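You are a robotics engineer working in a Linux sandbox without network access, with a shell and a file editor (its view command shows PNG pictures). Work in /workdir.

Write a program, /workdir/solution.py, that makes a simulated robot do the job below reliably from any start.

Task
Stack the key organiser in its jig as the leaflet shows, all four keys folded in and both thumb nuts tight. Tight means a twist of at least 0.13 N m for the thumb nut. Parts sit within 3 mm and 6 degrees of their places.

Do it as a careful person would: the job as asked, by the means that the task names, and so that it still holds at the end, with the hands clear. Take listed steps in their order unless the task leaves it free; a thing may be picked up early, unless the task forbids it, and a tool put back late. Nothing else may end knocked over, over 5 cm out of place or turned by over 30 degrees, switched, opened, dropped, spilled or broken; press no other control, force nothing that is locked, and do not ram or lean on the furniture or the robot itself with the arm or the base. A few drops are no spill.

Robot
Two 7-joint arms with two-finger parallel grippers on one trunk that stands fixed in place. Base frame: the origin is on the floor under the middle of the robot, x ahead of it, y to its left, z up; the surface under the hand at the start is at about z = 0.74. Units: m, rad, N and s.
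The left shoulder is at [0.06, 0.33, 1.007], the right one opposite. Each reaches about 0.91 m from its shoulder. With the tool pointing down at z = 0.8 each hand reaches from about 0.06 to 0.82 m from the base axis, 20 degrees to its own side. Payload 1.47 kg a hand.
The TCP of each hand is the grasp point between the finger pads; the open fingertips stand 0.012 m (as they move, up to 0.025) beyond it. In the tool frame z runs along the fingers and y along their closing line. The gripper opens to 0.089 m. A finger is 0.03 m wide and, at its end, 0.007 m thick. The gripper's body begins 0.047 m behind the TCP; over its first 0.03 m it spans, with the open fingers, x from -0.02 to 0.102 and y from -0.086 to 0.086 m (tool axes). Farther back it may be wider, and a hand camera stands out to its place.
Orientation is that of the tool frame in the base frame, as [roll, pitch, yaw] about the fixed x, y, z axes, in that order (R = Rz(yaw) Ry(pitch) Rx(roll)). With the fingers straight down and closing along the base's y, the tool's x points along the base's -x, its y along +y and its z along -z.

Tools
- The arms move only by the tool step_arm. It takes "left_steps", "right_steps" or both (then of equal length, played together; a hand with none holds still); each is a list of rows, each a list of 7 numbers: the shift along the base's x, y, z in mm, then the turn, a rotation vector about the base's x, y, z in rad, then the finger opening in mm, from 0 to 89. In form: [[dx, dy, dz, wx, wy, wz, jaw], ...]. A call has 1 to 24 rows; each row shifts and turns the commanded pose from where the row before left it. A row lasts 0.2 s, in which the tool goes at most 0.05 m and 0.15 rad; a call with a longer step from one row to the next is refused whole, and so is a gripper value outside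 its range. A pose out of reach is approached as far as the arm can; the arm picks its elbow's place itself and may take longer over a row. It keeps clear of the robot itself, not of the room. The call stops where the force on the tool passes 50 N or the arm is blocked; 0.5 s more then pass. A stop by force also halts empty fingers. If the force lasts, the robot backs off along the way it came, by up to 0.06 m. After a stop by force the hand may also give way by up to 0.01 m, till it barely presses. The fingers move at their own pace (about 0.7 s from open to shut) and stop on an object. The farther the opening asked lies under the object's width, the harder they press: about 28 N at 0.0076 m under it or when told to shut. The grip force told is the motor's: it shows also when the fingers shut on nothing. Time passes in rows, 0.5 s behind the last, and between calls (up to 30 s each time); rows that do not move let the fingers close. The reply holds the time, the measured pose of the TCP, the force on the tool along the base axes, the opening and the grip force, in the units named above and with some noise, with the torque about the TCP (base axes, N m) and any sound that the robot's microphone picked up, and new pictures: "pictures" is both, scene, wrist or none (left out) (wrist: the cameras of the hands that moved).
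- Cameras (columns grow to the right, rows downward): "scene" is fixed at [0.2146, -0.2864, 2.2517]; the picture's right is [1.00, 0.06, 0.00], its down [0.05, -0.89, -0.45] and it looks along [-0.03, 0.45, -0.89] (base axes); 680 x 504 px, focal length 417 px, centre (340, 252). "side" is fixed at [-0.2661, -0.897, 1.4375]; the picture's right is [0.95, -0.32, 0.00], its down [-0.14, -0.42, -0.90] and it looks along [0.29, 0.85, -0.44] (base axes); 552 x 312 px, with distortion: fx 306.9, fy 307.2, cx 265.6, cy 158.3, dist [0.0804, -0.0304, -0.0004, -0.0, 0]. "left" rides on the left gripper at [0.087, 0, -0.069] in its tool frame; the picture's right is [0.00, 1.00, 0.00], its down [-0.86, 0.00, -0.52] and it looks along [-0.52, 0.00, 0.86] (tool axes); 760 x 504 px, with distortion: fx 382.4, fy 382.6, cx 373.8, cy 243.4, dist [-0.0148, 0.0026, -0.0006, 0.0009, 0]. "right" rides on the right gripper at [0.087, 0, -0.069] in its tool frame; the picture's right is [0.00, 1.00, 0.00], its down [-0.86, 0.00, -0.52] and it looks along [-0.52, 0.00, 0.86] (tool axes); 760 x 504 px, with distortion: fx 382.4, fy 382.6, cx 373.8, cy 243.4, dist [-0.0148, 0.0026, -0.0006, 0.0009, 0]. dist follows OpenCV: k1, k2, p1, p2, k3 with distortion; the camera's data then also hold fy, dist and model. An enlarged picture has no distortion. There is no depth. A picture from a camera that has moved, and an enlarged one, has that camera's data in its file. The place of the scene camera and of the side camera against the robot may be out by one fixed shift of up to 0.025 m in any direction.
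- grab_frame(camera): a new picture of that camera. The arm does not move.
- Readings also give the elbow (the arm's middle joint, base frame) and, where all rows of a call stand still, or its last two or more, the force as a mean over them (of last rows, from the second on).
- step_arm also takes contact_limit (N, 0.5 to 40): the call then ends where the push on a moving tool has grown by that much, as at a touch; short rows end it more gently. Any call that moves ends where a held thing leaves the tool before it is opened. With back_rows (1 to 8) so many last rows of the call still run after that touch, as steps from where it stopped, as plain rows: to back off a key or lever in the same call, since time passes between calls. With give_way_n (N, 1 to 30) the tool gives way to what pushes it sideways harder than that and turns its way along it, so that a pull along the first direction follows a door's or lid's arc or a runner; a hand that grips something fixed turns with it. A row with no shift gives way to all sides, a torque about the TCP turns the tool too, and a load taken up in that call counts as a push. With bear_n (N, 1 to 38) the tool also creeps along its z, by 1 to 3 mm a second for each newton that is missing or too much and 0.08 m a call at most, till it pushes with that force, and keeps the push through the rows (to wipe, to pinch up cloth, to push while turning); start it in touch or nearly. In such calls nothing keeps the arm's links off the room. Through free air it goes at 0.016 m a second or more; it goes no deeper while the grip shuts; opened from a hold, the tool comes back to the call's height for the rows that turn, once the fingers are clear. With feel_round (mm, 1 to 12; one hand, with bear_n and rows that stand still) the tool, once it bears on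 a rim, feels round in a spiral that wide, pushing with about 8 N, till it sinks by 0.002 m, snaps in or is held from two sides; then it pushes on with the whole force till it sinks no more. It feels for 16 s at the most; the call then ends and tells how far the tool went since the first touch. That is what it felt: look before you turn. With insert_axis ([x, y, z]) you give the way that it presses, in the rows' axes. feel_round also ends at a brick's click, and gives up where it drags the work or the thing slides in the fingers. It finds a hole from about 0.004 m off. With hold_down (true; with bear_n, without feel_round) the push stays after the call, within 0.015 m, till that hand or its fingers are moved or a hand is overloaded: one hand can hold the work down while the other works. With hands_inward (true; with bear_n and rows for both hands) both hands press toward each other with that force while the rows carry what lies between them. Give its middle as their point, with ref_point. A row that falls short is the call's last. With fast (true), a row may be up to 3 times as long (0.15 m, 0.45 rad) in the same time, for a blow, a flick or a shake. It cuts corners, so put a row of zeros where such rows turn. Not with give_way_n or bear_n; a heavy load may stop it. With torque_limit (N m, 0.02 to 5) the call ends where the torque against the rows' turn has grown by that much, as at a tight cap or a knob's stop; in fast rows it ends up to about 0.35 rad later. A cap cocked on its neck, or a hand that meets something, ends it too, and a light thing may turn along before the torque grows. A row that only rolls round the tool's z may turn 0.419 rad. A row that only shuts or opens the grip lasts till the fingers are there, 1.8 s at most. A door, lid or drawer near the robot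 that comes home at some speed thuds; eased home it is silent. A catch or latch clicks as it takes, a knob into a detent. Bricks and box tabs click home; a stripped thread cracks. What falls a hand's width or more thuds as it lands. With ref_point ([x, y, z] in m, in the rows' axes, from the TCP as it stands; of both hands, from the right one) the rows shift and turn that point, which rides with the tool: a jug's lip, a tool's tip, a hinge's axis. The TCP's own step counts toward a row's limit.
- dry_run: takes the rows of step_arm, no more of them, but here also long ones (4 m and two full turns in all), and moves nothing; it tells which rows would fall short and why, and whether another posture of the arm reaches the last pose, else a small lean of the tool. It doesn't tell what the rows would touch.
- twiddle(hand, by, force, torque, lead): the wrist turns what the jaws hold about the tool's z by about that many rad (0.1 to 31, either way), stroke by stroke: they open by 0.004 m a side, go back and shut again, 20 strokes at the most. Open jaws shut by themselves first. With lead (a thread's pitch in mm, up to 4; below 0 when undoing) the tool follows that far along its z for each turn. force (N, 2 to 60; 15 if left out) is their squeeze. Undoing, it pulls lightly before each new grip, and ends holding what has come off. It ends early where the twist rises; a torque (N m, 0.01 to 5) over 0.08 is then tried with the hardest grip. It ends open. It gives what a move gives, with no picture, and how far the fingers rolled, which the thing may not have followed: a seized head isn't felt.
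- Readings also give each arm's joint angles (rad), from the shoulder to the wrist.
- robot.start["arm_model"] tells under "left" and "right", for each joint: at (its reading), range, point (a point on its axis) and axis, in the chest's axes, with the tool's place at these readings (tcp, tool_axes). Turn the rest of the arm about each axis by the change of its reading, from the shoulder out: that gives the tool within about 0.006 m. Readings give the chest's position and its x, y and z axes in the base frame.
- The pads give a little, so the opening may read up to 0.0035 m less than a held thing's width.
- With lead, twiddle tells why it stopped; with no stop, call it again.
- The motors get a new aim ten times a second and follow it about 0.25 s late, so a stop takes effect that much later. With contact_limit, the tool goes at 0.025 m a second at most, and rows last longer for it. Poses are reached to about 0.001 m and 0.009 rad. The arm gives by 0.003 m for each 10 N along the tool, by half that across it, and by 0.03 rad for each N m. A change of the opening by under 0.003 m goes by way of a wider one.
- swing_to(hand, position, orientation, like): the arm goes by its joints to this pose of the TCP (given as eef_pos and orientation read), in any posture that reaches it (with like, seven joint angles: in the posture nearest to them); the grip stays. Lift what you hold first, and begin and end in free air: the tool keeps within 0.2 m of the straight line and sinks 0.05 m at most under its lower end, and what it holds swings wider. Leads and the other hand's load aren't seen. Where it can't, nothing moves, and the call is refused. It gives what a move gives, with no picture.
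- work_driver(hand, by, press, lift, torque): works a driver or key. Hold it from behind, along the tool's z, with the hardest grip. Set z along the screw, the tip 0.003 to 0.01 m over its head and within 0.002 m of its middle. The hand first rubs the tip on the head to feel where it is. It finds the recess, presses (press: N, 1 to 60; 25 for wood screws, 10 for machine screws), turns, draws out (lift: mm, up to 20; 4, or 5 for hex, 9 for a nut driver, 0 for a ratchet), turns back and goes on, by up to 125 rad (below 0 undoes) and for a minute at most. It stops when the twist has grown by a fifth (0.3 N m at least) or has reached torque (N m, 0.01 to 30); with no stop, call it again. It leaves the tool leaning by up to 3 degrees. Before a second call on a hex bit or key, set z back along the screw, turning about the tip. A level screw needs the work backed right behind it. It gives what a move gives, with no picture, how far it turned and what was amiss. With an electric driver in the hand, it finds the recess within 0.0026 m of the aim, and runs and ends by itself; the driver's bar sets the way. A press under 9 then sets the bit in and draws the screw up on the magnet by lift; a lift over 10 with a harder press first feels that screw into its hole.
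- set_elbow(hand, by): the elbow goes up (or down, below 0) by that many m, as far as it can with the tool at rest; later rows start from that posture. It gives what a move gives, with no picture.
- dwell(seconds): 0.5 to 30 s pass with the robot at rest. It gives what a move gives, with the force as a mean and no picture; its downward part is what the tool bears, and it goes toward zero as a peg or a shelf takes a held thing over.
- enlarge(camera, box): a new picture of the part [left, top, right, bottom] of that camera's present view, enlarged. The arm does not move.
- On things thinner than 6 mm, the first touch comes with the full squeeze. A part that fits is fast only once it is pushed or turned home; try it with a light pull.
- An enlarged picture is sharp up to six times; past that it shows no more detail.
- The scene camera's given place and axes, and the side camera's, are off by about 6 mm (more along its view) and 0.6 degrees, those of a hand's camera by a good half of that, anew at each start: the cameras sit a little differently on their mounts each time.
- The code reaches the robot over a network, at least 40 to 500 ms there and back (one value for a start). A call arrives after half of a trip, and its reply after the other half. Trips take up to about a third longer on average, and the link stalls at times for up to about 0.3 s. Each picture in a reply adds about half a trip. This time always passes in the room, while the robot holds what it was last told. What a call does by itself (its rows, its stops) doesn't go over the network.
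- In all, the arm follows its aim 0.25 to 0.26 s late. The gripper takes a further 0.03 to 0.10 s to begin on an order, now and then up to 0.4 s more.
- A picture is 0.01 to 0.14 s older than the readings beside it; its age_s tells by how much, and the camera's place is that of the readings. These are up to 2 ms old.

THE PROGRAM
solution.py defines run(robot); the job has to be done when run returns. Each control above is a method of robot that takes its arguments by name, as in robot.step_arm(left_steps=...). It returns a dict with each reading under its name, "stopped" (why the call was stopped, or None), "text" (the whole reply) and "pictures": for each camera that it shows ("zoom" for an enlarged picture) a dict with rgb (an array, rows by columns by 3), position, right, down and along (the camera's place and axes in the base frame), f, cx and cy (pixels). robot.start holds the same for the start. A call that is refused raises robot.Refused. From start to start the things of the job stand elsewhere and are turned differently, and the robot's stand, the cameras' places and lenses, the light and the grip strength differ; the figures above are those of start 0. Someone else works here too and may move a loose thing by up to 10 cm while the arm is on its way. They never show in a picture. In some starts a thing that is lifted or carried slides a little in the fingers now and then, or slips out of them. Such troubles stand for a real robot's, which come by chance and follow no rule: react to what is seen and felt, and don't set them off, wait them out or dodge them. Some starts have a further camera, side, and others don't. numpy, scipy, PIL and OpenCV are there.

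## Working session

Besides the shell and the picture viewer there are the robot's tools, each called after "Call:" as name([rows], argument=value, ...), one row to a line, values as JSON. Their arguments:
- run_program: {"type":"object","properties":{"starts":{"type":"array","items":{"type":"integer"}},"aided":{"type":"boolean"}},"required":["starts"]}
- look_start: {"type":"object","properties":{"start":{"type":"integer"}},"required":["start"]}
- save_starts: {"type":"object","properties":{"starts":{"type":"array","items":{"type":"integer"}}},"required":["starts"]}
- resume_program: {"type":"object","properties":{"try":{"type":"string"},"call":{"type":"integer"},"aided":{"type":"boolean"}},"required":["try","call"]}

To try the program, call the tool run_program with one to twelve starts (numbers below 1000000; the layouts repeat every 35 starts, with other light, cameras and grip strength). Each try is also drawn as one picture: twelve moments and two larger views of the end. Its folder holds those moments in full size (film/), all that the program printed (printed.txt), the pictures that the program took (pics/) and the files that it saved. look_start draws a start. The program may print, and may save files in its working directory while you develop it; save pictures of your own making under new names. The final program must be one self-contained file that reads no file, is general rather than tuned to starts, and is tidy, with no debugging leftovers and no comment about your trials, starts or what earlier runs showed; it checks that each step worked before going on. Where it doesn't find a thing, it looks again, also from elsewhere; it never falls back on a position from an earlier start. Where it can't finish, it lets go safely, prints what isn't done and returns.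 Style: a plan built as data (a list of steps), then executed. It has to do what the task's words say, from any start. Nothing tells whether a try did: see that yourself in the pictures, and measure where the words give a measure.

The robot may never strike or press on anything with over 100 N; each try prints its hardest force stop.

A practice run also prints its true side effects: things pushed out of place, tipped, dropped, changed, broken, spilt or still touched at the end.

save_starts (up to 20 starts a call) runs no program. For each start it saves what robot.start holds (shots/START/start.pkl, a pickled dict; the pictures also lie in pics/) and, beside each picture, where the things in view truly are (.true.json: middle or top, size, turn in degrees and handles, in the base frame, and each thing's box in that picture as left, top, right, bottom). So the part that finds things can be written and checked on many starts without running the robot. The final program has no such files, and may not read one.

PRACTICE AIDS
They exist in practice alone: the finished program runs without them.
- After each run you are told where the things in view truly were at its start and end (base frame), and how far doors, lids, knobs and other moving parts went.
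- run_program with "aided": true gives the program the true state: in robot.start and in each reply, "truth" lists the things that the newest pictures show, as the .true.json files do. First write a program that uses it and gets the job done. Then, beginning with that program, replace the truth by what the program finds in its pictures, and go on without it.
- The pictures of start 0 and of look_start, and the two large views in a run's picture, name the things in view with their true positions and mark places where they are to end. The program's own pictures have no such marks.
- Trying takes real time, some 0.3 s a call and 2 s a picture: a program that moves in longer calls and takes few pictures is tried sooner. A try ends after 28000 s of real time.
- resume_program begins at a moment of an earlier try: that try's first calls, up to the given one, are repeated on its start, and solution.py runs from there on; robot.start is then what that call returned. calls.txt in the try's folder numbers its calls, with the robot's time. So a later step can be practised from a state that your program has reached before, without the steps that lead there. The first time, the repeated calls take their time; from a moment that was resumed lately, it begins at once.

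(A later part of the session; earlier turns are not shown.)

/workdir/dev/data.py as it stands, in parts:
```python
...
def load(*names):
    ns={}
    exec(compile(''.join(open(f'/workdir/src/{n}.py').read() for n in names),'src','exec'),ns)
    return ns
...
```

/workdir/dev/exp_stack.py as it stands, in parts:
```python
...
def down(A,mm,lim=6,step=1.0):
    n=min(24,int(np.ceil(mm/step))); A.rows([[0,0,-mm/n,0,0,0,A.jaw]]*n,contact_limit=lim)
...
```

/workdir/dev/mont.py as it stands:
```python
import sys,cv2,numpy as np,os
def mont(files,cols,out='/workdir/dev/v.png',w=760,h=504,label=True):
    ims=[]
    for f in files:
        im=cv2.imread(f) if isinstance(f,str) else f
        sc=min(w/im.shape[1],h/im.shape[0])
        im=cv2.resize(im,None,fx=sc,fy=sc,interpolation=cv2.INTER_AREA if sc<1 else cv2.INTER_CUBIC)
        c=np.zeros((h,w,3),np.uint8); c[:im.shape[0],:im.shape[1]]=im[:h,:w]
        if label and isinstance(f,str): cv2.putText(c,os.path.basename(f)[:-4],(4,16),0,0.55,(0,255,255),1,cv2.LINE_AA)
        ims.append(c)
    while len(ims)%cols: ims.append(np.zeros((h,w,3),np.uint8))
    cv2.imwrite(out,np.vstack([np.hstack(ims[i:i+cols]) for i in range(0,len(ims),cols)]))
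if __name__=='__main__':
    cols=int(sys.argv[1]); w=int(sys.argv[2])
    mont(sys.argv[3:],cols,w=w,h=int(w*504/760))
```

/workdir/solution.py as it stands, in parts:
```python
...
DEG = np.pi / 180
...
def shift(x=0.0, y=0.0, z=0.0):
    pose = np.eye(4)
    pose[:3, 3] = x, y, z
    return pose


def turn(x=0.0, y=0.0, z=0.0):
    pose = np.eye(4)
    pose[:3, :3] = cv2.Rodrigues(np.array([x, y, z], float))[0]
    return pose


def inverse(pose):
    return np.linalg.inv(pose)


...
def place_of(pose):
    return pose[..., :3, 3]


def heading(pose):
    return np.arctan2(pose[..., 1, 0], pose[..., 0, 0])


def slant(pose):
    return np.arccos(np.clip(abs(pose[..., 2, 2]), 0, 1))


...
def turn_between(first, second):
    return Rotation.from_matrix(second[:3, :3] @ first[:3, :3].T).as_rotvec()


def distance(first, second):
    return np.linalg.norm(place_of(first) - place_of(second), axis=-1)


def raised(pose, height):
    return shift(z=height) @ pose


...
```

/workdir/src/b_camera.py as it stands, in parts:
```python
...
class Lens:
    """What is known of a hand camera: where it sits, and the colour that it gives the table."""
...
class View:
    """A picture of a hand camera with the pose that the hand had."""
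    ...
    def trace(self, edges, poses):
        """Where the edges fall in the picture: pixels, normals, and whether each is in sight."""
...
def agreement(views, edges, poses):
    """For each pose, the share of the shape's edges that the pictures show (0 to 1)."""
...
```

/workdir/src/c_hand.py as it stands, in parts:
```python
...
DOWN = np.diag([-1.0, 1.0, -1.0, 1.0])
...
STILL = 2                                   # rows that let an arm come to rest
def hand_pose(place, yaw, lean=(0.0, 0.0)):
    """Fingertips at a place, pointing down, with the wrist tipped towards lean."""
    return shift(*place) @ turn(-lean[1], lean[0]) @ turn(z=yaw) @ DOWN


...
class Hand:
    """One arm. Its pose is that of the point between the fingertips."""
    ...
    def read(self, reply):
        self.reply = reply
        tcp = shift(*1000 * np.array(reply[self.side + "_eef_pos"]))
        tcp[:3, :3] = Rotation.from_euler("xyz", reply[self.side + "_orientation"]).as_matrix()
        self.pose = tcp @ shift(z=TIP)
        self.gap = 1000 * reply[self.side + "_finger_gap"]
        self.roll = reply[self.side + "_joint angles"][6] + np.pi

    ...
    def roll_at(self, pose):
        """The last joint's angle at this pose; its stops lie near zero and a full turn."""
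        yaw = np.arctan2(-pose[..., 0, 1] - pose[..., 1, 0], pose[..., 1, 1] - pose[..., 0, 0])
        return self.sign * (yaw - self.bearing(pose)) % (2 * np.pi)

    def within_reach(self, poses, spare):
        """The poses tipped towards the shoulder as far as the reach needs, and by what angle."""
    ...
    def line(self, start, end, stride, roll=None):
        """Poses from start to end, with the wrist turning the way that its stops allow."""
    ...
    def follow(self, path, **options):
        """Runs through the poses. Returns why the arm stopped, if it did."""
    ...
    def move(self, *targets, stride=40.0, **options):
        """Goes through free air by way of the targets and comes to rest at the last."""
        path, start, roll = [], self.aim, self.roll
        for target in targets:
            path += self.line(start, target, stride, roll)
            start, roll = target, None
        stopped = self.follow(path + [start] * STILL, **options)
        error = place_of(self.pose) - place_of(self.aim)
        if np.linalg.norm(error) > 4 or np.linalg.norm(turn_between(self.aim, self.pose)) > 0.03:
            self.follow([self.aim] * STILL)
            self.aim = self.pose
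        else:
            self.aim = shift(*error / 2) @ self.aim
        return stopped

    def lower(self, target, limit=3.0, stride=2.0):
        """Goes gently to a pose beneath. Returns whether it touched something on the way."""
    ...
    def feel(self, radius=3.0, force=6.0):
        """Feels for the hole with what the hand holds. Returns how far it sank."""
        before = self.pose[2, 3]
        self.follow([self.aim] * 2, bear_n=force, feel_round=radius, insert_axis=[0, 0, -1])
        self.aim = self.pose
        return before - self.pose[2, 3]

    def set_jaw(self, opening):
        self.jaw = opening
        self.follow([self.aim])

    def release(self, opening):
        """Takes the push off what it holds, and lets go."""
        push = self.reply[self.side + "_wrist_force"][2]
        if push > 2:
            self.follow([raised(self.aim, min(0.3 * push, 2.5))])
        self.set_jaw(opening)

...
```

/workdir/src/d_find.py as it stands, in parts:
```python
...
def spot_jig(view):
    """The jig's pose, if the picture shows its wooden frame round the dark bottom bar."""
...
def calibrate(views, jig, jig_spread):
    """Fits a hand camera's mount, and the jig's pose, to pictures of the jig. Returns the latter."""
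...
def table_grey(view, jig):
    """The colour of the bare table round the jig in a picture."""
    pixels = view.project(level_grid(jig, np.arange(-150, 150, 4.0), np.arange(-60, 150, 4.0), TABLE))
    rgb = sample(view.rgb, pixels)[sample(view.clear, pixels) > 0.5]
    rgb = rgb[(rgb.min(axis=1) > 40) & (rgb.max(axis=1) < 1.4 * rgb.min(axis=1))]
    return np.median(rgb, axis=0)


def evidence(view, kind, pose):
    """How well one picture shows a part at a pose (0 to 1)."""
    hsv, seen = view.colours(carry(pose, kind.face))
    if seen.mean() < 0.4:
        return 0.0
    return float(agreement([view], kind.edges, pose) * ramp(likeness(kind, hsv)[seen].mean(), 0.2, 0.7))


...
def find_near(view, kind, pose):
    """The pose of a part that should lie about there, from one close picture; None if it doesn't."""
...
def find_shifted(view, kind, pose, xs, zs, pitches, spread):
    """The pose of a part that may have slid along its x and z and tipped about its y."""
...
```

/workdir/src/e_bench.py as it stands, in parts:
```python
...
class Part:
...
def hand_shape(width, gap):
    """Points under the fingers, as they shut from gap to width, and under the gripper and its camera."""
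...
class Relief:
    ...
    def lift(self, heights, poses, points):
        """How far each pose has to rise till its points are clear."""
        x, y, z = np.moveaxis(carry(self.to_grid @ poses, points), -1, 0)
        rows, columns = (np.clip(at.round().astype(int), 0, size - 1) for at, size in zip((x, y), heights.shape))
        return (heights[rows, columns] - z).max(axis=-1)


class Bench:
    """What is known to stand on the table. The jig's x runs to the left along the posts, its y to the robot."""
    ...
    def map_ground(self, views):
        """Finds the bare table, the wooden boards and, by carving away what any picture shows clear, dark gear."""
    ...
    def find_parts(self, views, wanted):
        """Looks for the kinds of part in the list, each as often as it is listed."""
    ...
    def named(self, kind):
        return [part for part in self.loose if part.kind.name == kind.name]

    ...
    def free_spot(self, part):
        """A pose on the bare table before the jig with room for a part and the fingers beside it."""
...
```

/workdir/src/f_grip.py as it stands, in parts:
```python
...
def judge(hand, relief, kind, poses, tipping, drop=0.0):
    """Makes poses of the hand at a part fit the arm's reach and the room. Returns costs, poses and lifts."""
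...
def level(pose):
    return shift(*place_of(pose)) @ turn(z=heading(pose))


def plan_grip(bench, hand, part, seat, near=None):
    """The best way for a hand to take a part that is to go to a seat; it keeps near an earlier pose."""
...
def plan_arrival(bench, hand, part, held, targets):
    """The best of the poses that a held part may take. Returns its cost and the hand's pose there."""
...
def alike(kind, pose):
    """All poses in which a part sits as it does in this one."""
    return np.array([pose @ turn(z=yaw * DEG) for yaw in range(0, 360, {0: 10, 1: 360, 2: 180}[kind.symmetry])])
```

```bash
cd /workdir; cat > src/g_job.py <<'E'
# ---------------------------------------------------------------- doing the job

CRUISE, HOVER = 805.0, POST_TOP + 7         # heights of the fingertips under way, and of a part over its post
OVERHEAD = 360.0                            # height of a camera over the table for a survey
TWIST, THREAD = 0.2, 0.8                    # N m for a nut, and its pitch


class Mishap(Exception):
    """Something went otherwise than planned."""


class Job:
    """The actions of the plan. Each returns True once it has seen that it is done."""

    def __init__(self, robot, wanted):
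        self.robot, self.wanted = robot, list(wanted)
        self.hands = [Hand(robot, side) for side in ("left", "right")]
        self.busy = list(self.hands)
        self.bench = self.grip = None
        self.surveys = 0

    # ------------------------------------------------ getting about

    def go(self, hand, target):
        """Takes a hand to a pose: over the top of things unless it is close by, then gently down."""
        for other in [other for other in self.busy if other is not hand]:
            self.park(other)
        self.busy = [hand]
        self.travel(hand, target)

    def travel(self, hand, target):
        stopped = None
        if np.linalg.norm((target - hand.aim)[:2, 3]) > 12 or np.linalg.norm(turn_between(hand.aim, target)) > 0.25:
            height = self.safe_height(hand, target)
            ends = [hand.within_reach(raised(end, max(height - end[2, 3], 0)), SPARE / 2)[0] for end in (hand.aim, target)]
            stopped = hand.move(*ends)
            if target[2, 3] >= height and not stopped:
                return
        stopped = stopped or hand.move(target, stride=5, contact_limit=8)
        if stopped:
            raise Mishap(stopped)

    def safe_height(self, hand, target):
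        if self.bench is None:
            return min(hand.aim[2, 3], target[2, 3])
        relief = self.bench.relief()
        path = np.array(hand.line(hand.aim, target, 15, hand.roll))
        clear = path[:, 2, 3] + relief.lift(relief.wide, path, np.vstack(hand_shape(0, max(hand.jaw, hand.gap))))
        return max(CRUISE, clear.max() + 8)

    def rise(self, hand, height):
        stopped = hand.move(raised(hand.aim, height), stride=8)
        if stopped:
            raise Mishap(stopped)

    def park(self, hand):
        self.travel(hand, hand_pose((400, 430 * hand.sign, 1020), np.pi))
        self.busy = [other for other in self.busy if other is not hand]

    def look_from(self, hand, pose):
        hand.jaw = 89.0
        self.go(hand, hand.within_reach(pose, 2 * SPARE)[0])
        return hand.look()

    # ------------------------------------------------ looking

    def find_jig(self):
        left, right = self.hands
        for hand, x, y in ((left, 600, 150), (left, 520, 400), (right, 600, -150), (left, 680, 0), (right, 520, -400)):
            camera = shift(x, y, TABLE + OVERHEAD + 50) @ turn(z=np.arctan2(y, x) / 2 + 90 * DEG) @ DOWN
            jig = spot_jig(self.look_from(hand, camera @ inverse(MOUNT)))
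            if jig is not None:
                self.bench = Bench(jig)
                return True
        raise Mishap("the jig is not in sight")

    def over_jig(self, way):
        return self.bench.jig @ turn(z=way) @ shift(z=CRUISE + 20 - TABLE) @ DOWN

    def survey(self):
        """Maps the table and finds the loose parts, each time from other places."""
        hands = [hand for hand in self.hands if hand.within_reach(self.over_jig(0), SPARE)[1] < 25 * DEG]
        aside, ahead = ((0, 40), (50, 90), (-50, 0))[self.surveys % 3]
        views = []
        for hand, stations in zip(hands, np.array_split([200, 60, -100, -260], len(hands))):
            cameras = [self.bench.jig @ shift(x + aside, ahead, OVERHEAD) @ DOWN for x in stations]
            own = [self.look_from(hand, camera @ inverse(MOUNT)) for camera in cameras]
            if hand.lens.grey is None:
                close = [self.look_from(hand, self.over_jig(way)) for way in (0, np.pi)]
                self.bench.jig = calibrate(close + own, self.bench.jig, 0.3 if views else 10)
                hand.lens.grey = np.mean([table_grey(view, self.bench.jig) for view in own], axis=0)
            views += own
        self.surveys += 1
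        self.bench.map_ground(views)
        self.bench.find_parts(views, self.wanted)
        return True

    def on_post(self, hand, kind, seat):
        """Looks for a part at its seat or higher up its post. Returns its pose."""
        view = hand.look()
        pose = find_shifted(view, kind, seat, [0], np.arange(0, POST_TOP + 1.5 - seat[2, 3]), [0, -7, 7, -14, 14],
                            [1, 1, 1, 0.04, 0.04, 0.1 if kind.symmetry else 0])
        if evidence(view, kind, pose) < 0.25:
            raise Mishap(f"no {kind.name} is seen on the post")
        return pose

    def see_held(self, grip):
        """Looks how the part sits in the fingers."""
        hand, kind = grip.hand, grip.part.kind
        view = hand.look()
        self.check_held(grip)
        pose = find_shifted(view, kind, hand.pose @ grip.held, np.arange(-8, 9), np.arange(-4, 5), np.arange(-24, 25, 6),
                            [1.5, 0.7, 1.5, 0, 0, 0.03 if kind.symmetry else 0])
        if agreement([view], kind.edges, pose) > 0.25:
            grip.held = inverse(hand.pose) @ pose

    # ------------------------------------------------ handling a part

    def check_held(self, grip):
        if grip.hand.gap < grip.part.kind.width - 5:
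            raise Mishap(f"the {grip.part.kind.name} is not in the fingers")

    def choose_grip(self, kind, seat):
        hands = [hand for hand in self.hands if hand.lens.grey is not None]
        grips = [plan_grip(self.bench, hand, part, seat) for hand in hands for part in self.bench.named(kind)]
        grip = min(grips, key=lambda grip: grip.cost + 0.3 * (grip.hand not in self.busy), default=None)
        if grip is None or grip.cost > 60:
            raise Mishap(f"no {kind.name} is seen where a hand can take it")
        return grip

    def pick(self, grip, seat):
        """Homes in on a part and lifts it. Returns the grip as it came to be."""
        hand, part = grip.hand, grip.part
        hand.jaw = part.kind.width + OPENING
        for height in (55, 20):
            self.go(hand, raised(grip.pose, height))
            pose = find_near(hand.look(), part.kind, part.pose)
            if pose is None:
                raise Mishap(f"the {part.kind.name} is not where it was seen")
            part.pose = pose
            grip = plan_grip(self.bench, hand, part, seat, near=grip.pose)
        self.go(hand, raised(grip.pose, 15))
        if hand.lower(grip.pose, stride=2.5) and hand.pose[2, 3] > part.pose[2, 3] + part.kind.height:
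            raise Mishap(f"the fingers met something over the {part.kind.name}")
        hand.set_jaw(0)
        self.grip = grip
        self.check_held(grip)
        if hand.gap > part.kind.width + 2:
            raise Mishap(f"the {part.kind.name} is askew in the fingers")
        grip.held[:3, 3] = place_of(inverse(hand.pose) @ part.pose) * [1, 0, 1]
        self.rise(hand, 15 if part.pose[2, 3] < RIB + 1 else HOVER - part.pose[2, 3])
        self.check_held(grip)
        return grip

    def set_down(self, grip):
        """Lays the held part on the bare table. A nut that lay on its side is tipped so that it falls flat."""
        hand, part = grip.hand, grip.part
        spot, middle = self.bench.free_spot(part)
        lying = part.kind is LYING_NUT
        if lying:
            tipping = turn(y=48 * DEG * np.sign((grip.held[:3, :3].T @ [0, 0, 1])[0]))
            targets = alike(NUT, spot) @ shift(z=10.5) @ tipping @ shift(z=-8.7)
        else:
            targets = alike(TOP_BAR if part.kind.symmetry else NUT, spot) @ shift(-middle)
        _, pose = plan_arrival(self.bench, hand, part, grip.held, targets)
        self.go(hand, raised(pose, 15))
        self.check_held(grip)
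        hand.lower(raised(pose, -4))
        part.pose = level(shift(z=TABLE - (hand.pose @ grip.held)[2, 3]) @ hand.pose @ grip.held)
        self.let_go(hand)
        if lying:
            self.survey()

    def let_go(self, hand):
        hand.release(max(hand.gap, 18) + OPENING)
        self.grip = None
        self.rise(hand, 32)

    def insert(self, grip, seat):
        """Brings the held part over its post and down it. Returns whether it went down."""
        hand, part = grip.hand, grip.part
        slack = {TOP_BAR: 1.2, NUT: POST_TOP - 1.8 - seat[2, 3]}.get(part.kind, 2.2)
        for radius in (3.0, 4.0):
            for first in (True, False):
                cost, pose = plan_arrival(self.bench, hand, part, grip.held, alike(part.kind, seat))
                if cost > 2 * DETOUR or (part.kind is NUT and slant(pose) > 6 * DEG):
                    return False
                self.go(hand, raised(pose, HOVER - seat[2, 3]))
                if first:
                    self.see_held(grip)
            hand.lower(raised(pose, -1.5))
            for _ in range(4):
                self.check_held(grip)
                if (hand.pose @ grip.held)[2, 3] - seat[2, 3] < slack:
                    return True
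                if hand.feel(radius) < 0.5:
                    break
            self.rise(hand, HOVER - (hand.pose @ grip.held)[2, 3])
        return False

    def turn_nut(self, hand, angle):
        """Turns the nut between the fingers on. Returns whether it came tight."""
        hand.read(self.robot.twiddle(hand=hand.side, by=angle, force=15, torque=TWIST, lead=THREAD))
        hand.aim, hand.jaw, self.grip = hand.pose, NUT.width + OPENING, None
        return "torque asked for" in (hand.reply["stopped"] or "")

    def straddle(self, part, height, *without):
        """Sets open fingers, as upright as may be, on either side of a part on a post. Returns the hand."""
        relief, options = self.bench.relief(part, *without), []
        for hand in [hand for hand in self.hands if hand.lens.grey is not None]:
            pitches = np.arange(-12, 13, 3) * DEG if part.kind.symmetry else [0.0]
            poses = np.array([spin @ DOWN @ turn(y=pitch) for pitch in pitches
                              for spin in alike(TOP_BAR if part.kind.symmetry else NUT, part.pose)])
            cost, poses, _ = judge(hand, relief, part.kind, raised(poses, height), 6 * DEG)
            cost += (slant(poses) / (6 * DEG)) ** 2 + 0.2 * abs(hand.roll_at(poses) - hand.roll) + (hand not in self.busy)
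            options.append((cost.min(), hand, poses[cost.argmin()]))
        _, hand, pose = min(options, key=lambda option: option[0])
        hand.jaw = part.kind.width + OPENING
        self.go(hand, raised(pose, HOVER + 15 - pose[2, 3]))
        return hand, pose

    # ------------------------------------------------ the steps

    def seat(self, post, height):
        return self.bench.jig @ shift(post, 0, height - TABLE) @ turn(z=np.pi * (post > 0))

    def stack(self, kind, post, height):
        seat = self.seat(post, height)
        grip = self.pick(self.choose_grip(kind, seat), seat)
        hand, part = grip.hand, grip.part
        if not (grip.direct and self.insert(grip, seat)):
            self.set_down(grip)
            return False
        placed = min(alike(kind, seat), key=lambda pose: np.linalg.norm(turn_between(pose, hand.pose @ grip.held)))
        if kind is NUT:
            self.turn_nut(hand, 12)
        self.let_go(hand)
        part.pose = self.on_post(hand, kind, placed)
        if kind is not NUT and (distance(part.pose, seat) > 2.6 or slant(part.pose) > 6 * DEG):
            print(f"The {kind.name} has not gone down to its seat; taking it again.")
            return False
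        part.pose = placed if kind is not NUT else raised(placed, part.pose[2, 3] - height)
        self.bench.loose.remove(part)
        self.bench.stacked.append(part)
        self.wanted.remove(kind)
        return True

    def square(self, post):
        """Pinches the heads of the keys on a post so that they lie in line with the bars."""
        lowest = min(self.bench.stacked, key=lambda part: distance(part.pose, self.seat(post, TABLE)))
        hand, pose = self.straddle(lowest, 1.0, *self.bench.stacked)
        self.go(hand, pose)
        hand.set_jaw(0)
        squared = abs(hand.gap - lowest.kind.width) < 1.0
        self.let_go(hand)
        return squared

    def tighten(self, post, height):
        seat = self.seat(post, height)
        nut = min(self.bench.stacked, key=lambda part: distance(part.pose, raised(seat, 5)))
        hand, pose = self.straddle(Part(NUT, seat), 1.5, nut)
        self.go(hand, pose)
        tight = any(self.turn_nut(hand, 14) for _ in range(4))
        self.let_go(hand)
        return tight and self.on_post(hand, NUT, seat)[2, 3] - height < 1.8

    def withdraw(self):
        for hand in list(self.busy):
            self.park(hand)
        return True

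    def recover(self):
        """Frees the hand after a mishap; what it still holds, it lays down."""
        for hand in self.busy:
            hand.follow([hand.aim] * 3)
            if self.grip is not None and abs(hand.gap - self.grip.part.kind.width + 1.5) < 3.5:
                self.set_down(self.grip)
            elif hand.pose[2, 3] < CRUISE:
                self.let_go(hand)
        self.grip = None


# ---------------------------------------------------------------- the plan

@dataclass
class Step:
    text: str
    action: object
    arguments: tuple = ()


LEFT, RIGHT = POST_SPAN, -POST_SPAN
LOWER_KEYS, SPACERS, UPPER_KEYS, BAR, NUTS = 758.3 + np.cumsum([0, 5, 3, 5, 4])
ATTEMPTS = 8

PLAN = [
    Step("find the jig", Job.find_jig),
    Step("find the parts", Job.survey),
    Step("put the red key on the left post", Job.stack, (RED_KEY, LEFT, LOWER_KEYS)),
    Step("put the blue key on the right post", Job.stack, (BLUE_KEY, RIGHT, LOWER_KEYS)),
    Step("put a spacer on the left post", Job.stack, (SPACER, LEFT, SPACERS)),
    Step("put a spacer on the right post", Job.stack, (SPACER, RIGHT, SPACERS)),
    Step("put the yellow key on the left post", Job.stack, (YELLOW_KEY, LEFT, UPPER_KEYS)),
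    Step("put the green key on the right post", Job.stack, (GREEN_KEY, RIGHT, UPPER_KEYS)),
    Step("put the top bar on both posts", Job.stack, (TOP_BAR, 0.0, BAR)),
    Step("fold the right keys fully in", Job.square, (RIGHT,)),
    Step("fold the left keys fully in", Job.square, (LEFT,)),
    Step("start a nut on the left post", Job.stack, (NUT, LEFT, NUTS)),
    Step("tighten the left nut", Job.tighten, (LEFT, NUTS)),
    Step("start a nut on the right post", Job.stack, (NUT, RIGHT, NUTS)),
    Step("tighten the right nut", Job.tighten, (RIGHT, NUTS)),
    Step("take the hands away", Job.withdraw),
]


def carry_out(job, step):
    """Tries a step till it is done; after a mishap the hand is freed and the table looked over anew."""
    upset = False
    for _ in range(ATTEMPTS):
        try:
            if upset:
                job.recover()
                if job.surveys:
                    job.survey()
            upset = False
            if step.action(job, *step.arguments):
                return True
        except (Mishap, job.robot.Refused) as mishap:
            print(f"While trying to {step.text}: {mishap}.")
            upset = True
    return False


def run(robot):
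    job = Job(robot, [step.arguments[0] for step in PLAN if step.action is Job.stack])
    for number, step in enumerate(PLAN):
        if not carry_out(job, step):
            carry_out(job, Step("let go", lambda job: job.recover() or job.withdraw()))
            print("Not done: " + "; ".join(left.text for left in PLAN[number:-1]) + ".")
            return
    print("The key organiser is stacked and both nuts are tight.")
E
python3 - <<'E'
p='/workdir/src/c_hand.py'; s=open(p).read()
s=s.replace('''            path += self.line(start, target, stride, roll)
            start, roll = target, None
        stopped = self.follow(path + [start] * STILL, **options)
''','''            path += self.line(start, target, stride, roll) + [target]
            start, roll = target, None
        stopped = self.follow(path + [start] * (STILL - 1), **options)
''')
open(p,'w').write(s)
E
cat > dev/tail.py <<'E'


# ======== dev logging
import pickle, sys
np.set_printoptions(suppress=True, linewidth=200, precision=1)
LOG = []; DEV = {}
def _t(): return max(h.reply['clock'] for h in DEV['job'].hands)
def _rel(p): return inverse(DEV['job'].bench.jig) @ p
_look = Hand.look
def look(self):
    v = _look(self); job = DEV['job']; f = sys._getframe(1); tag = f.f_code.co_name
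    pic = dict(self.reply['pictures'][self.side]); name = f's{len(LOG):02d}_{tag}.png'
    cv2.imwrite(name, np.asarray(pic.pop('rgb'))[..., ::-1])
    loc = f.f_locals; part = loc.get('part') or (loc['grip'].part if 'grip' in loc else None)
    kind = loc.get('kind') or (part.kind if part else None)
    exp = loc['seat'] if tag == 'on_post' else self.pose @ loc['grip'].held if tag == 'see_held' else part.pose if part else None
    LOG.append(dict(tag=tag, side=self.side, pose=self.pose, pic=pic, file=name, gap=self.gap, truth=self.reply.get('truth'), t=self.reply['clock'],
                    mount=self.lens.mount.copy(), grey=self.lens.grey, jig=job.bench.jig if job.bench else None, kind=kind and ('lying' if kind is LYING_NUT else kind.name), expect=exp))
    pickle.dump(LOG, open('log.pkl', 'wb')); return v
Hand.look = look
def _wrap(cls, name, show):
    old = getattr(cls, name)
    def new(self, *a, **k):
        r = old(self, *a, **k); s = show(self, r, *a, **k)
        if s: print(f'  {_t():.0f} {name} {s}', flush=True)
        return r
    setattr(cls, name, new)
def _pose(p): return f'{place_of(p)} h{heading(p)/DEG:.0f} s{slant(p)/DEG:.0f}'
def _grip(g): return f'{g.hand.side[0]} {g.part.kind.name} c{g.cost:.1f} {"direct" if g.direct else "VIA"} slant{slant(g.pose)/DEG:.0f} held{place_of(g.held)} gap{g.hand.gap:.1f} roll{g.hand.roll_at(g.pose)/DEG:.0f}'
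_init = Job.__init__
def init(self, *a): _init(self, *a); DEV['job'] = self
Job.__init__ = init
_wrap(Job, 'pick', lambda s, r, *a: _grip(r))
_wrap(Job, 'see_held', lambda s, r, g: _pose(g.held))
_wrap(Job, 'insert', lambda s, r, g, seat: f'{r} {place_of(inverse(seat) @ g.hand.pose @ g.held)} F{g.hand.reply[g.hand.side + "_wrist_force"]}')
_wrap(Hand, 'feel', lambda s, r, *a: f'{r:.1f}')
_wrap(Job, 'on_post', lambda s, r, h, k, seat: _pose(inverse(seat) @ r))
_wrap(Job, 'set_down', lambda s, r, g: _pose(g.part.pose))
_wrap(Job, 'turn_nut', lambda s, r, h, a: f'{r} rolled {h.reply.get("fingers rolled")} {place_of(_rel(h.pose))} s{slant(h.pose)/DEG:.1f} {h.reply["stopped"] if not r else ""}')
_wrap(Job, 'find_jig', lambda s, r: _pose(s.bench.jig))
_wrap(Bench, 'find_parts', lambda s, r, *a: _pose(s.jig) + ' | ' + ' '.join(f'{"LY" if p.kind is LYING_NUT else p.kind.name[:3]}{place_of(p.pose).round().astype(int)}' for p in s.loose))
_wrap(Hand, 'set_jaw', lambda s, r, o: f'{s.gap:.1f}' if o == 0 and sys._getframe(2).f_code.co_name == 'square' else None)
E
cat > dev/build.py <<'E'
"""build.py [dev] [extra-file]: writes solution.py"""
import glob,sys
s=''.join(open(f).read() for f in sorted(glob.glob('/workdir/src/*.py')))
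if 'dev' in sys.argv[1:2]:
    s+=open('/workdir/dev/tail.py').read()
    for f in sys.argv[2:]: s+=open(f).read() if f.endswith('.py') else f+'\n'
compile(s,'solution','exec'); open('/workdir/solution.py','w').write(s); print(len(s.splitlines()),'lines')
E
python3 dev/build.py dev "PLAN[2:]=[Step('park',Job.withdraw)]
_I=Job.__init__
def _i(s,r,w): _I(s,r,[RED_KEY,BLUE_KEY,YELLOW_KEY,GREEN_KEY,SPACER,SPACER,TOP_BAR,NUT,NUT])
Job.__init__=_i"; python3 -m pyflakes solution.py 2>/dev/null | head
```

```text
1250 lines
```

Call:
run_program(starts=[48,61,66,43], aided=true)

```text
start 48: the program ran to its end; ended at 90 s after 25 calls; force stops 0; side effects: none; picture: runs/016_start48/film.png
truly, at the start (base frame, m): red key middle [0.636, 0.239, 0.758], turned -101.0 degrees; blue key middle [0.726, 0.222, 0.758], turned -101.0 degrees; yellow key middle [0.591, 0.248, 0.758], turned -101.0 degrees; green key middle [0.681, 0.23, 0.758], turned -101.0 degrees; white spacer middle [0.68, -0.11, 0.757], turned -90.0 degrees; white spacer middle [0.68, -0.17, 0.757], turned -90.0 degrees; orange top bar middle [0.736, -0.14, 0.758], turned -90.0 degrees; thumb nut middle [0.798, -0.204, 0.745], turned 6.0 degrees; thumb nut middle [0.518, -0.007, 0.745], turned 176.0 degrees; ribbed beech board middle [0.67, -0.14, 0.748], turned -90.0 degrees; camera middle [0.605, -0.355, 0.781], turned -90.0 degrees; bottom bar middle [0.68, 0.065, 0.768], turned -90.0 degrees; ribbed beech board middle [0.659, 0.235, 0.748], turned -101.0 degrees; microphone middle [0.77, -0.285, 0.82], turned -90.0 degrees
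truly, at the end (base frame, m): red key middle [0.636, 0.239, 0.758], turned -101.0 degrees; blue key middle [0.726, 0.222, 0.758], turned -101.0 degrees; yellow key middle [0.591, 0.248, 0.758], turned -101.0 degrees; green key middle [0.681, 0.23, 0.758], turned -101.0 degrees; white spacer middle [0.68, -0.11, 0.757], turned -90.0 degrees; white spacer middle [0.68, -0.17, 0.757], turned -90.0 degrees; orange top bar middle [0.736, -0.14, 0.758], turned -90.0 degrees; thumb nut middle [0.798, -0.204, 0.745], turned 6.0 degrees; thumb nut middle [0.518, -0.007, 0.745], turned 176.0 degrees; camera middle [0.605, -0.355, 0.781], turned -90.0 degrees; recorder middle [0.625, -0.665, 0.767], turned -90.0 degrees; blue plug middle [0.72, -0.452, 0.746], turned 0.0 degrees; ribbed beech board middle [0.659, 0.235, 0.748], turned -101.0 degrees
  64 find_parts [680.1  65.1 740. ] h90 s0 | spa[ 680 -110  756] spa[ 680 -170  756] thu[ 797 -203  740] thu[518  -7 740] top[ 736 -140  756] yel[594 263 756] blu[729 236 756] gre[684 245 756] red[639 254 756]
The key organiser is stacked and both nuts are tight.

start 61: the program ran to its end; ended at 97 s after 25 calls; force stops 0; side effects: none; picture: runs/016_start61/film.png
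truly, at the start (base frame, m): red key middle [0.643, 0.195, 0.758], turned -93.0 degrees; blue key middle [0.734, 0.19, 0.758], turned -93.0 degrees; yellow key middle [0.597, 0.198, 0.758], turned -93.0 degrees; green key middle [0.688, 0.193, 0.758], turned -93.0 degrees; white spacer middle [0.677, -0.163, 0.757], turned -91.0 degrees; white spacer middle [0.676, -0.223, 0.757], turned -91.0 degrees; orange top bar middle [0.732, -0.194, 0.758], turned -91.0 degrees; thumb nut middle [0.88, -0.191, 0.745], turned -18.0 degrees; thumb nut middle [0.597, -0.189, 0.753], turned 165.0 degrees; ribbed beech board middle [0.666, -0.193, 0.748], turned -91.0 degrees; ribbed beech board middle [0.665, 0.194, 0.748], turned -93.0 degrees; camera middle [0.655, -0.405, 0.781], turned -90.0 degrees; bottom bar middle [0.73, 0.015, 0.768], turned -90.0 degrees
truly, at the end (base frame, m): red key middle [0.643, 0.195, 0.758], turned -93.0 degrees; blue key middle [0.734, 0.19, 0.758], turned -93.0 degrees; yellow key middle [0.597, 0.198, 0.758], turned -93.0 degrees; green key middle [0.688, 0.193, 0.758], turned -93.0 degrees; white spacer middle [0.677, -0.163, 0.757], turned -91.0 degrees; white spacer middle [0.676, -0.223, 0.757], turned -91.0 degrees; orange top bar middle [0.732, -0.194, 0.758], turned -91.0 degrees; thumb nut middle [0.88, -0.191, 0.745], turned -18.0 degrees; thumb nut middle [0.597, -0.189, 0.753], turned 165.0 degrees; camera middle [0.655, -0.405, 0.781], turned -90.0 degrees
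  68 find_parts [730.2  15.  740. ] h90 s0 | spa[ 677 -163  756] spa[ 676 -223  756] thu[ 598 -189  748] blu[735 205 756] thu[ 879 -191  740] top[ 732 -194  756] yel[598 212 756] gre[689 207 756] red[644 210 756]
The key organiser is stacked and both nuts are tight.

start 66: the program ran to its end; ended at 68 s after 19 calls; force stops 0; side effects: none; picture: runs/016_start66/film.png
truly, at the start (base frame, m): red key middle [0.331, 0.519, 0.758], turned -47.0 degrees; blue key middle [0.398, 0.582, 0.758], turned -47.0 degrees; yellow key middle [0.298, 0.488, 0.758], turned -47.0 degrees; green key middle [0.365, 0.551, 0.758], turned -47.0 degrees; white spacer middle [0.591, 0.284, 0.757], turned -45.0 degrees; white spacer middle [0.633, 0.242, 0.757], turned -45.0 degrees; orange top bar middle [0.651, 0.303, 0.758], turned -45.0 degrees; thumb nut middle [0.695, 0.403, 0.745], turned -133.0 degrees; thumb nut middle [0.536, 0.484, 0.745], turned 34.0 degrees; bottom bar middle [0.506, 0.456, 0.768], turned -45.0 degrees; ribbed beech board middle [0.348, 0.535, 0.748], turned -47.0 degrees; leaflet middle [0.71, 0.59, 0.873], turned -46.0 degrees; ribbed beech board middle [0.605, 0.256, 0.748], turned -45.0 degrees
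truly, at the end (base frame, m): red key middle [0.331, 0.519, 0.758], turned -47.0 degrees; blue key middle [0.398, 0.582, 0.758], turned -47.0 degrees; yellow key middle [0.298, 0.488, 0.758], turned -47.0 degrees; green key middle [0.365, 0.551, 0.758], turned -47.0 degrees; white spacer middle [0.591, 0.284, 0.757], turned -45.0 degrees; white spacer middle [0.633, 0.242, 0.757], turned -45.0 degrees; orange top bar middle [0.651, 0.303, 0.758], turned -45.0 degrees; thumb nut middle [0.695, 0.403, 0.745], turned -133.0 degrees; thumb nut middle [0.536, 0.484, 0.745], turned 34.0 degrees; bottom bar middle [0.506, 0.456, 0.768], turned -45.0 degrees; ribbed beech board middle [0.348, 0.535, 0.748], turned -47.0 degrees; ribbed beech board middle [0.605, 0.256, 0.748], turned -45.0 degrees; leaflet middle [0.71, 0.59, 0.873], turned -46.0 degrees
  43 find_parts [505.6 456.  740. ] h135 s0 | spa[591 284 756] spa[633 242 756] thu[536 484 740] thu[694 403 740] blu[388 593 756] top[652 303 756] yel[288 498 756] gre[355 561 756] red[321 530 756]
The key organiser is stacked and both nuts are tight.

start 43: the program ran to its end; ended at 87 s after 25 calls; force stops 0; side effects: none; picture: runs/016_start43/film.png
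truly, at the start (base frame, m): red key middle [0.638, 0.165, 0.758], turned -82.0 degrees; blue key middle [0.729, 0.177, 0.758], turned -82.0 degrees; yellow key middle [0.593, 0.159, 0.758], turned -82.0 degrees; green key middle [0.684, 0.171, 0.758], turned -82.0 degrees; white spacer middle [0.672, -0.158, 0.757], turned -85.0 degrees; white spacer middle [0.677, -0.217, 0.757], turned -85.0 degrees; orange top bar middle [0.73, -0.183, 0.758], turned -85.0 degrees; thumb nut middle [0.797, -0.087, 0.745], turned -87.0 degrees; thumb nut middle [0.575, -0.152, 0.753], turned 1.0 degrees; ribbed beech board middle [0.665, -0.188, 0.748], turned -85.0 degrees; camera middle [0.655, -0.405, 0.781], turned -90.0 degrees
truly, at the end (base frame, m): red key middle [0.638, 0.165, 0.758], turned -82.0 degrees; blue key middle [0.729, 0.177, 0.758], turned -82.0 degrees; yellow key middle [0.593, 0.159, 0.758], turned -82.0 degrees; green key middle [0.684, 0.171, 0.758], turned -82.0 degrees; white spacer middle [0.672, -0.158, 0.757], turned -85.0 degrees; white spacer middle [0.677, -0.217, 0.757], turned -85.0 degrees; orange top bar middle [0.73, -0.183, 0.758], turned -85.0 degrees; thumb nut middle [0.797, -0.087, 0.745], turned -87.0 degrees; thumb nut middle [0.575, -0.152, 0.753], turned 1.0 degrees; camera middle [0.655, -0.405, 0.781], turned -90.0 degrees
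  61 find_parts [730.   14.9 740. ] h90 s0 | spa[ 677 -218  756] spa[ 673 -158  756] thu[ 576 -152  748] thu[797 -86 740] yel[590 173 756] blu[727 191 756] top[ 731 -183  756] gre[681 185 756] red[636 179 756]
The key organiser is stacked and both nuts are tight.
```

```bash
cd /workdir
cat > dev/rp.py <<'E'
"replay helpers"
import pickle,glob,sys,time,os,numpy as np,cv2
sys.path.insert(0,'/workdir/dev')
from mont import mont
np.set_printoptions(suppress=True,linewidth=220,precision=1)
exec(compile(''.join(open(f).read() for f in sorted(glob.glob('/workdir/src/*.py'))),'src','exec'),globals())
KIND={'red key':RED_KEY,'blue key':BLUE_KEY,'yellow key':YELLOW_KEY,'green key':GREEN_KEY,'white spacer':SPACER,'spacer':SPACER,'orange top bar':TOP_BAR,'top bar':TOP_BAR,'thumb nut':NUT,'lying':LYING_NUT}
ALL=[RED_KEY,BLUE_KEY,YELLOW_KEY,GREEN_KEY,SPACER,SPACER,TOP_BAR,NUT,NUT]
def views(run):
    d=f'/workdir/runs/{run}'; L=pickle.load(open(d+'/log.pkl','rb')); lens={}
    for l in L: lens[l['side']]=Lens(l['mount'],l['grey'])
    V=[]
    for l in L:
        v=View(dict(l['pic'],rgb=cv2.imread(d+'/'+l['file'])[...,::-1]),l['pose'],l['gap'],lens[l['side']]); v.l=l; v.side=l['side']; v.tag=l['tag']; V.append(v)
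    for side in lens:
        if lens[side].grey is None:
            W=[v for v in V if v.side==side and v.l['jig'] is not None]; J=L[-1]['jig']
            J=calibrate(W,J,0.3); lens[side].grey=np.mean([table_grey(v,J) for v in W if v.pose[2,3]>900],axis=0)
    return V,L[-1]['jig']
def stations(V): return [v for v in V if v.tag=='look_from' and v.l['jig'] is not None and v.pose[2,3]>900][:4]
def tpose(t):
    k=KIND[t['name']]; c=np.array(t['centre'])*1000
    P=shift(*c)@turn(z=t['yaw']*DEG)@shift(-15 if k.symmetry==1 else 0,0,-k.height/2)
    for z in (740,748,756,758.3,763.3,766.3,771.3):
        if abs(P[2,3]-z)<0.9: P[2,3]=z
    return P
def draw(v,edges,pose,im=None,col=(0,255,0),S=1):
    if im is None: im=cv2.resize(v.rgb.astype('u1')[...,::-1],None,fx=S,fy=S,interpolation=cv2.INTER_CUBIC)
    px,n,seen=v.trace(edges,pose)
    for p in px[seen]: cv2.circle(im,tuple(((p+.5)*S-.5).round().astype(int)),0,col,-1)
    return im
def hmap(H):
    im=cv2.applyColorMap(np.clip(np.sqrt(np.maximum(H-740,0))*16,0,255).astype('u1').T.copy(),cv2.COLORMAP_TURBO); return im
class FakeRobot:
    class Refused(Exception): pass
    start={s+k:v for s,y in(('left',.2),('right',-.2)) for k,v in {'_eef_pos':[.4,y,1.0],'_orientation':[3.14,0,0],'_finger_gap':.089,'_joint angles':[0]*7}.items()}
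E
cat > dev/t_map.py <<'E'
from rp import *
ims=[]
for run in sys.argv[1:]:
    V,J=views(run); S=stations(V); b=Bench(J); t=time.time(); b.map_ground(S); t1=time.time(); b.find_parts(S,ALL); print(run,round(t1-t,1),round(time.time()-t1,1),len(b.loose))
    im=hmap(b.relief().heights); im[(b.bare.T==0)&(b.ground.T==740)]//=3
    for k in (NUT,RED_KEY,TOP_BAR):
        p,_=b.free_spot(b.named(k)[0]); q=place_of(inverse(J)@p); cv2.circle(im,(int(q[0]-XS[0]),int(q[1]-YS[0])),4,(255,255,255),-1)
    ims+=[S[0].rgb.astype('u1')[...,::-1],S[3].rgb.astype('u1')[...,::-1],im[:,::-1].copy()]
mont(ims,3,w=620,h=411)
E
cd dev; python3 t_map.py 016_start48 016_start61 016_start66
```

```text
016_start48 0.2 17.2 9
016_start61 0.2 22.0 9
016_start66 0.2 18.9 9
```

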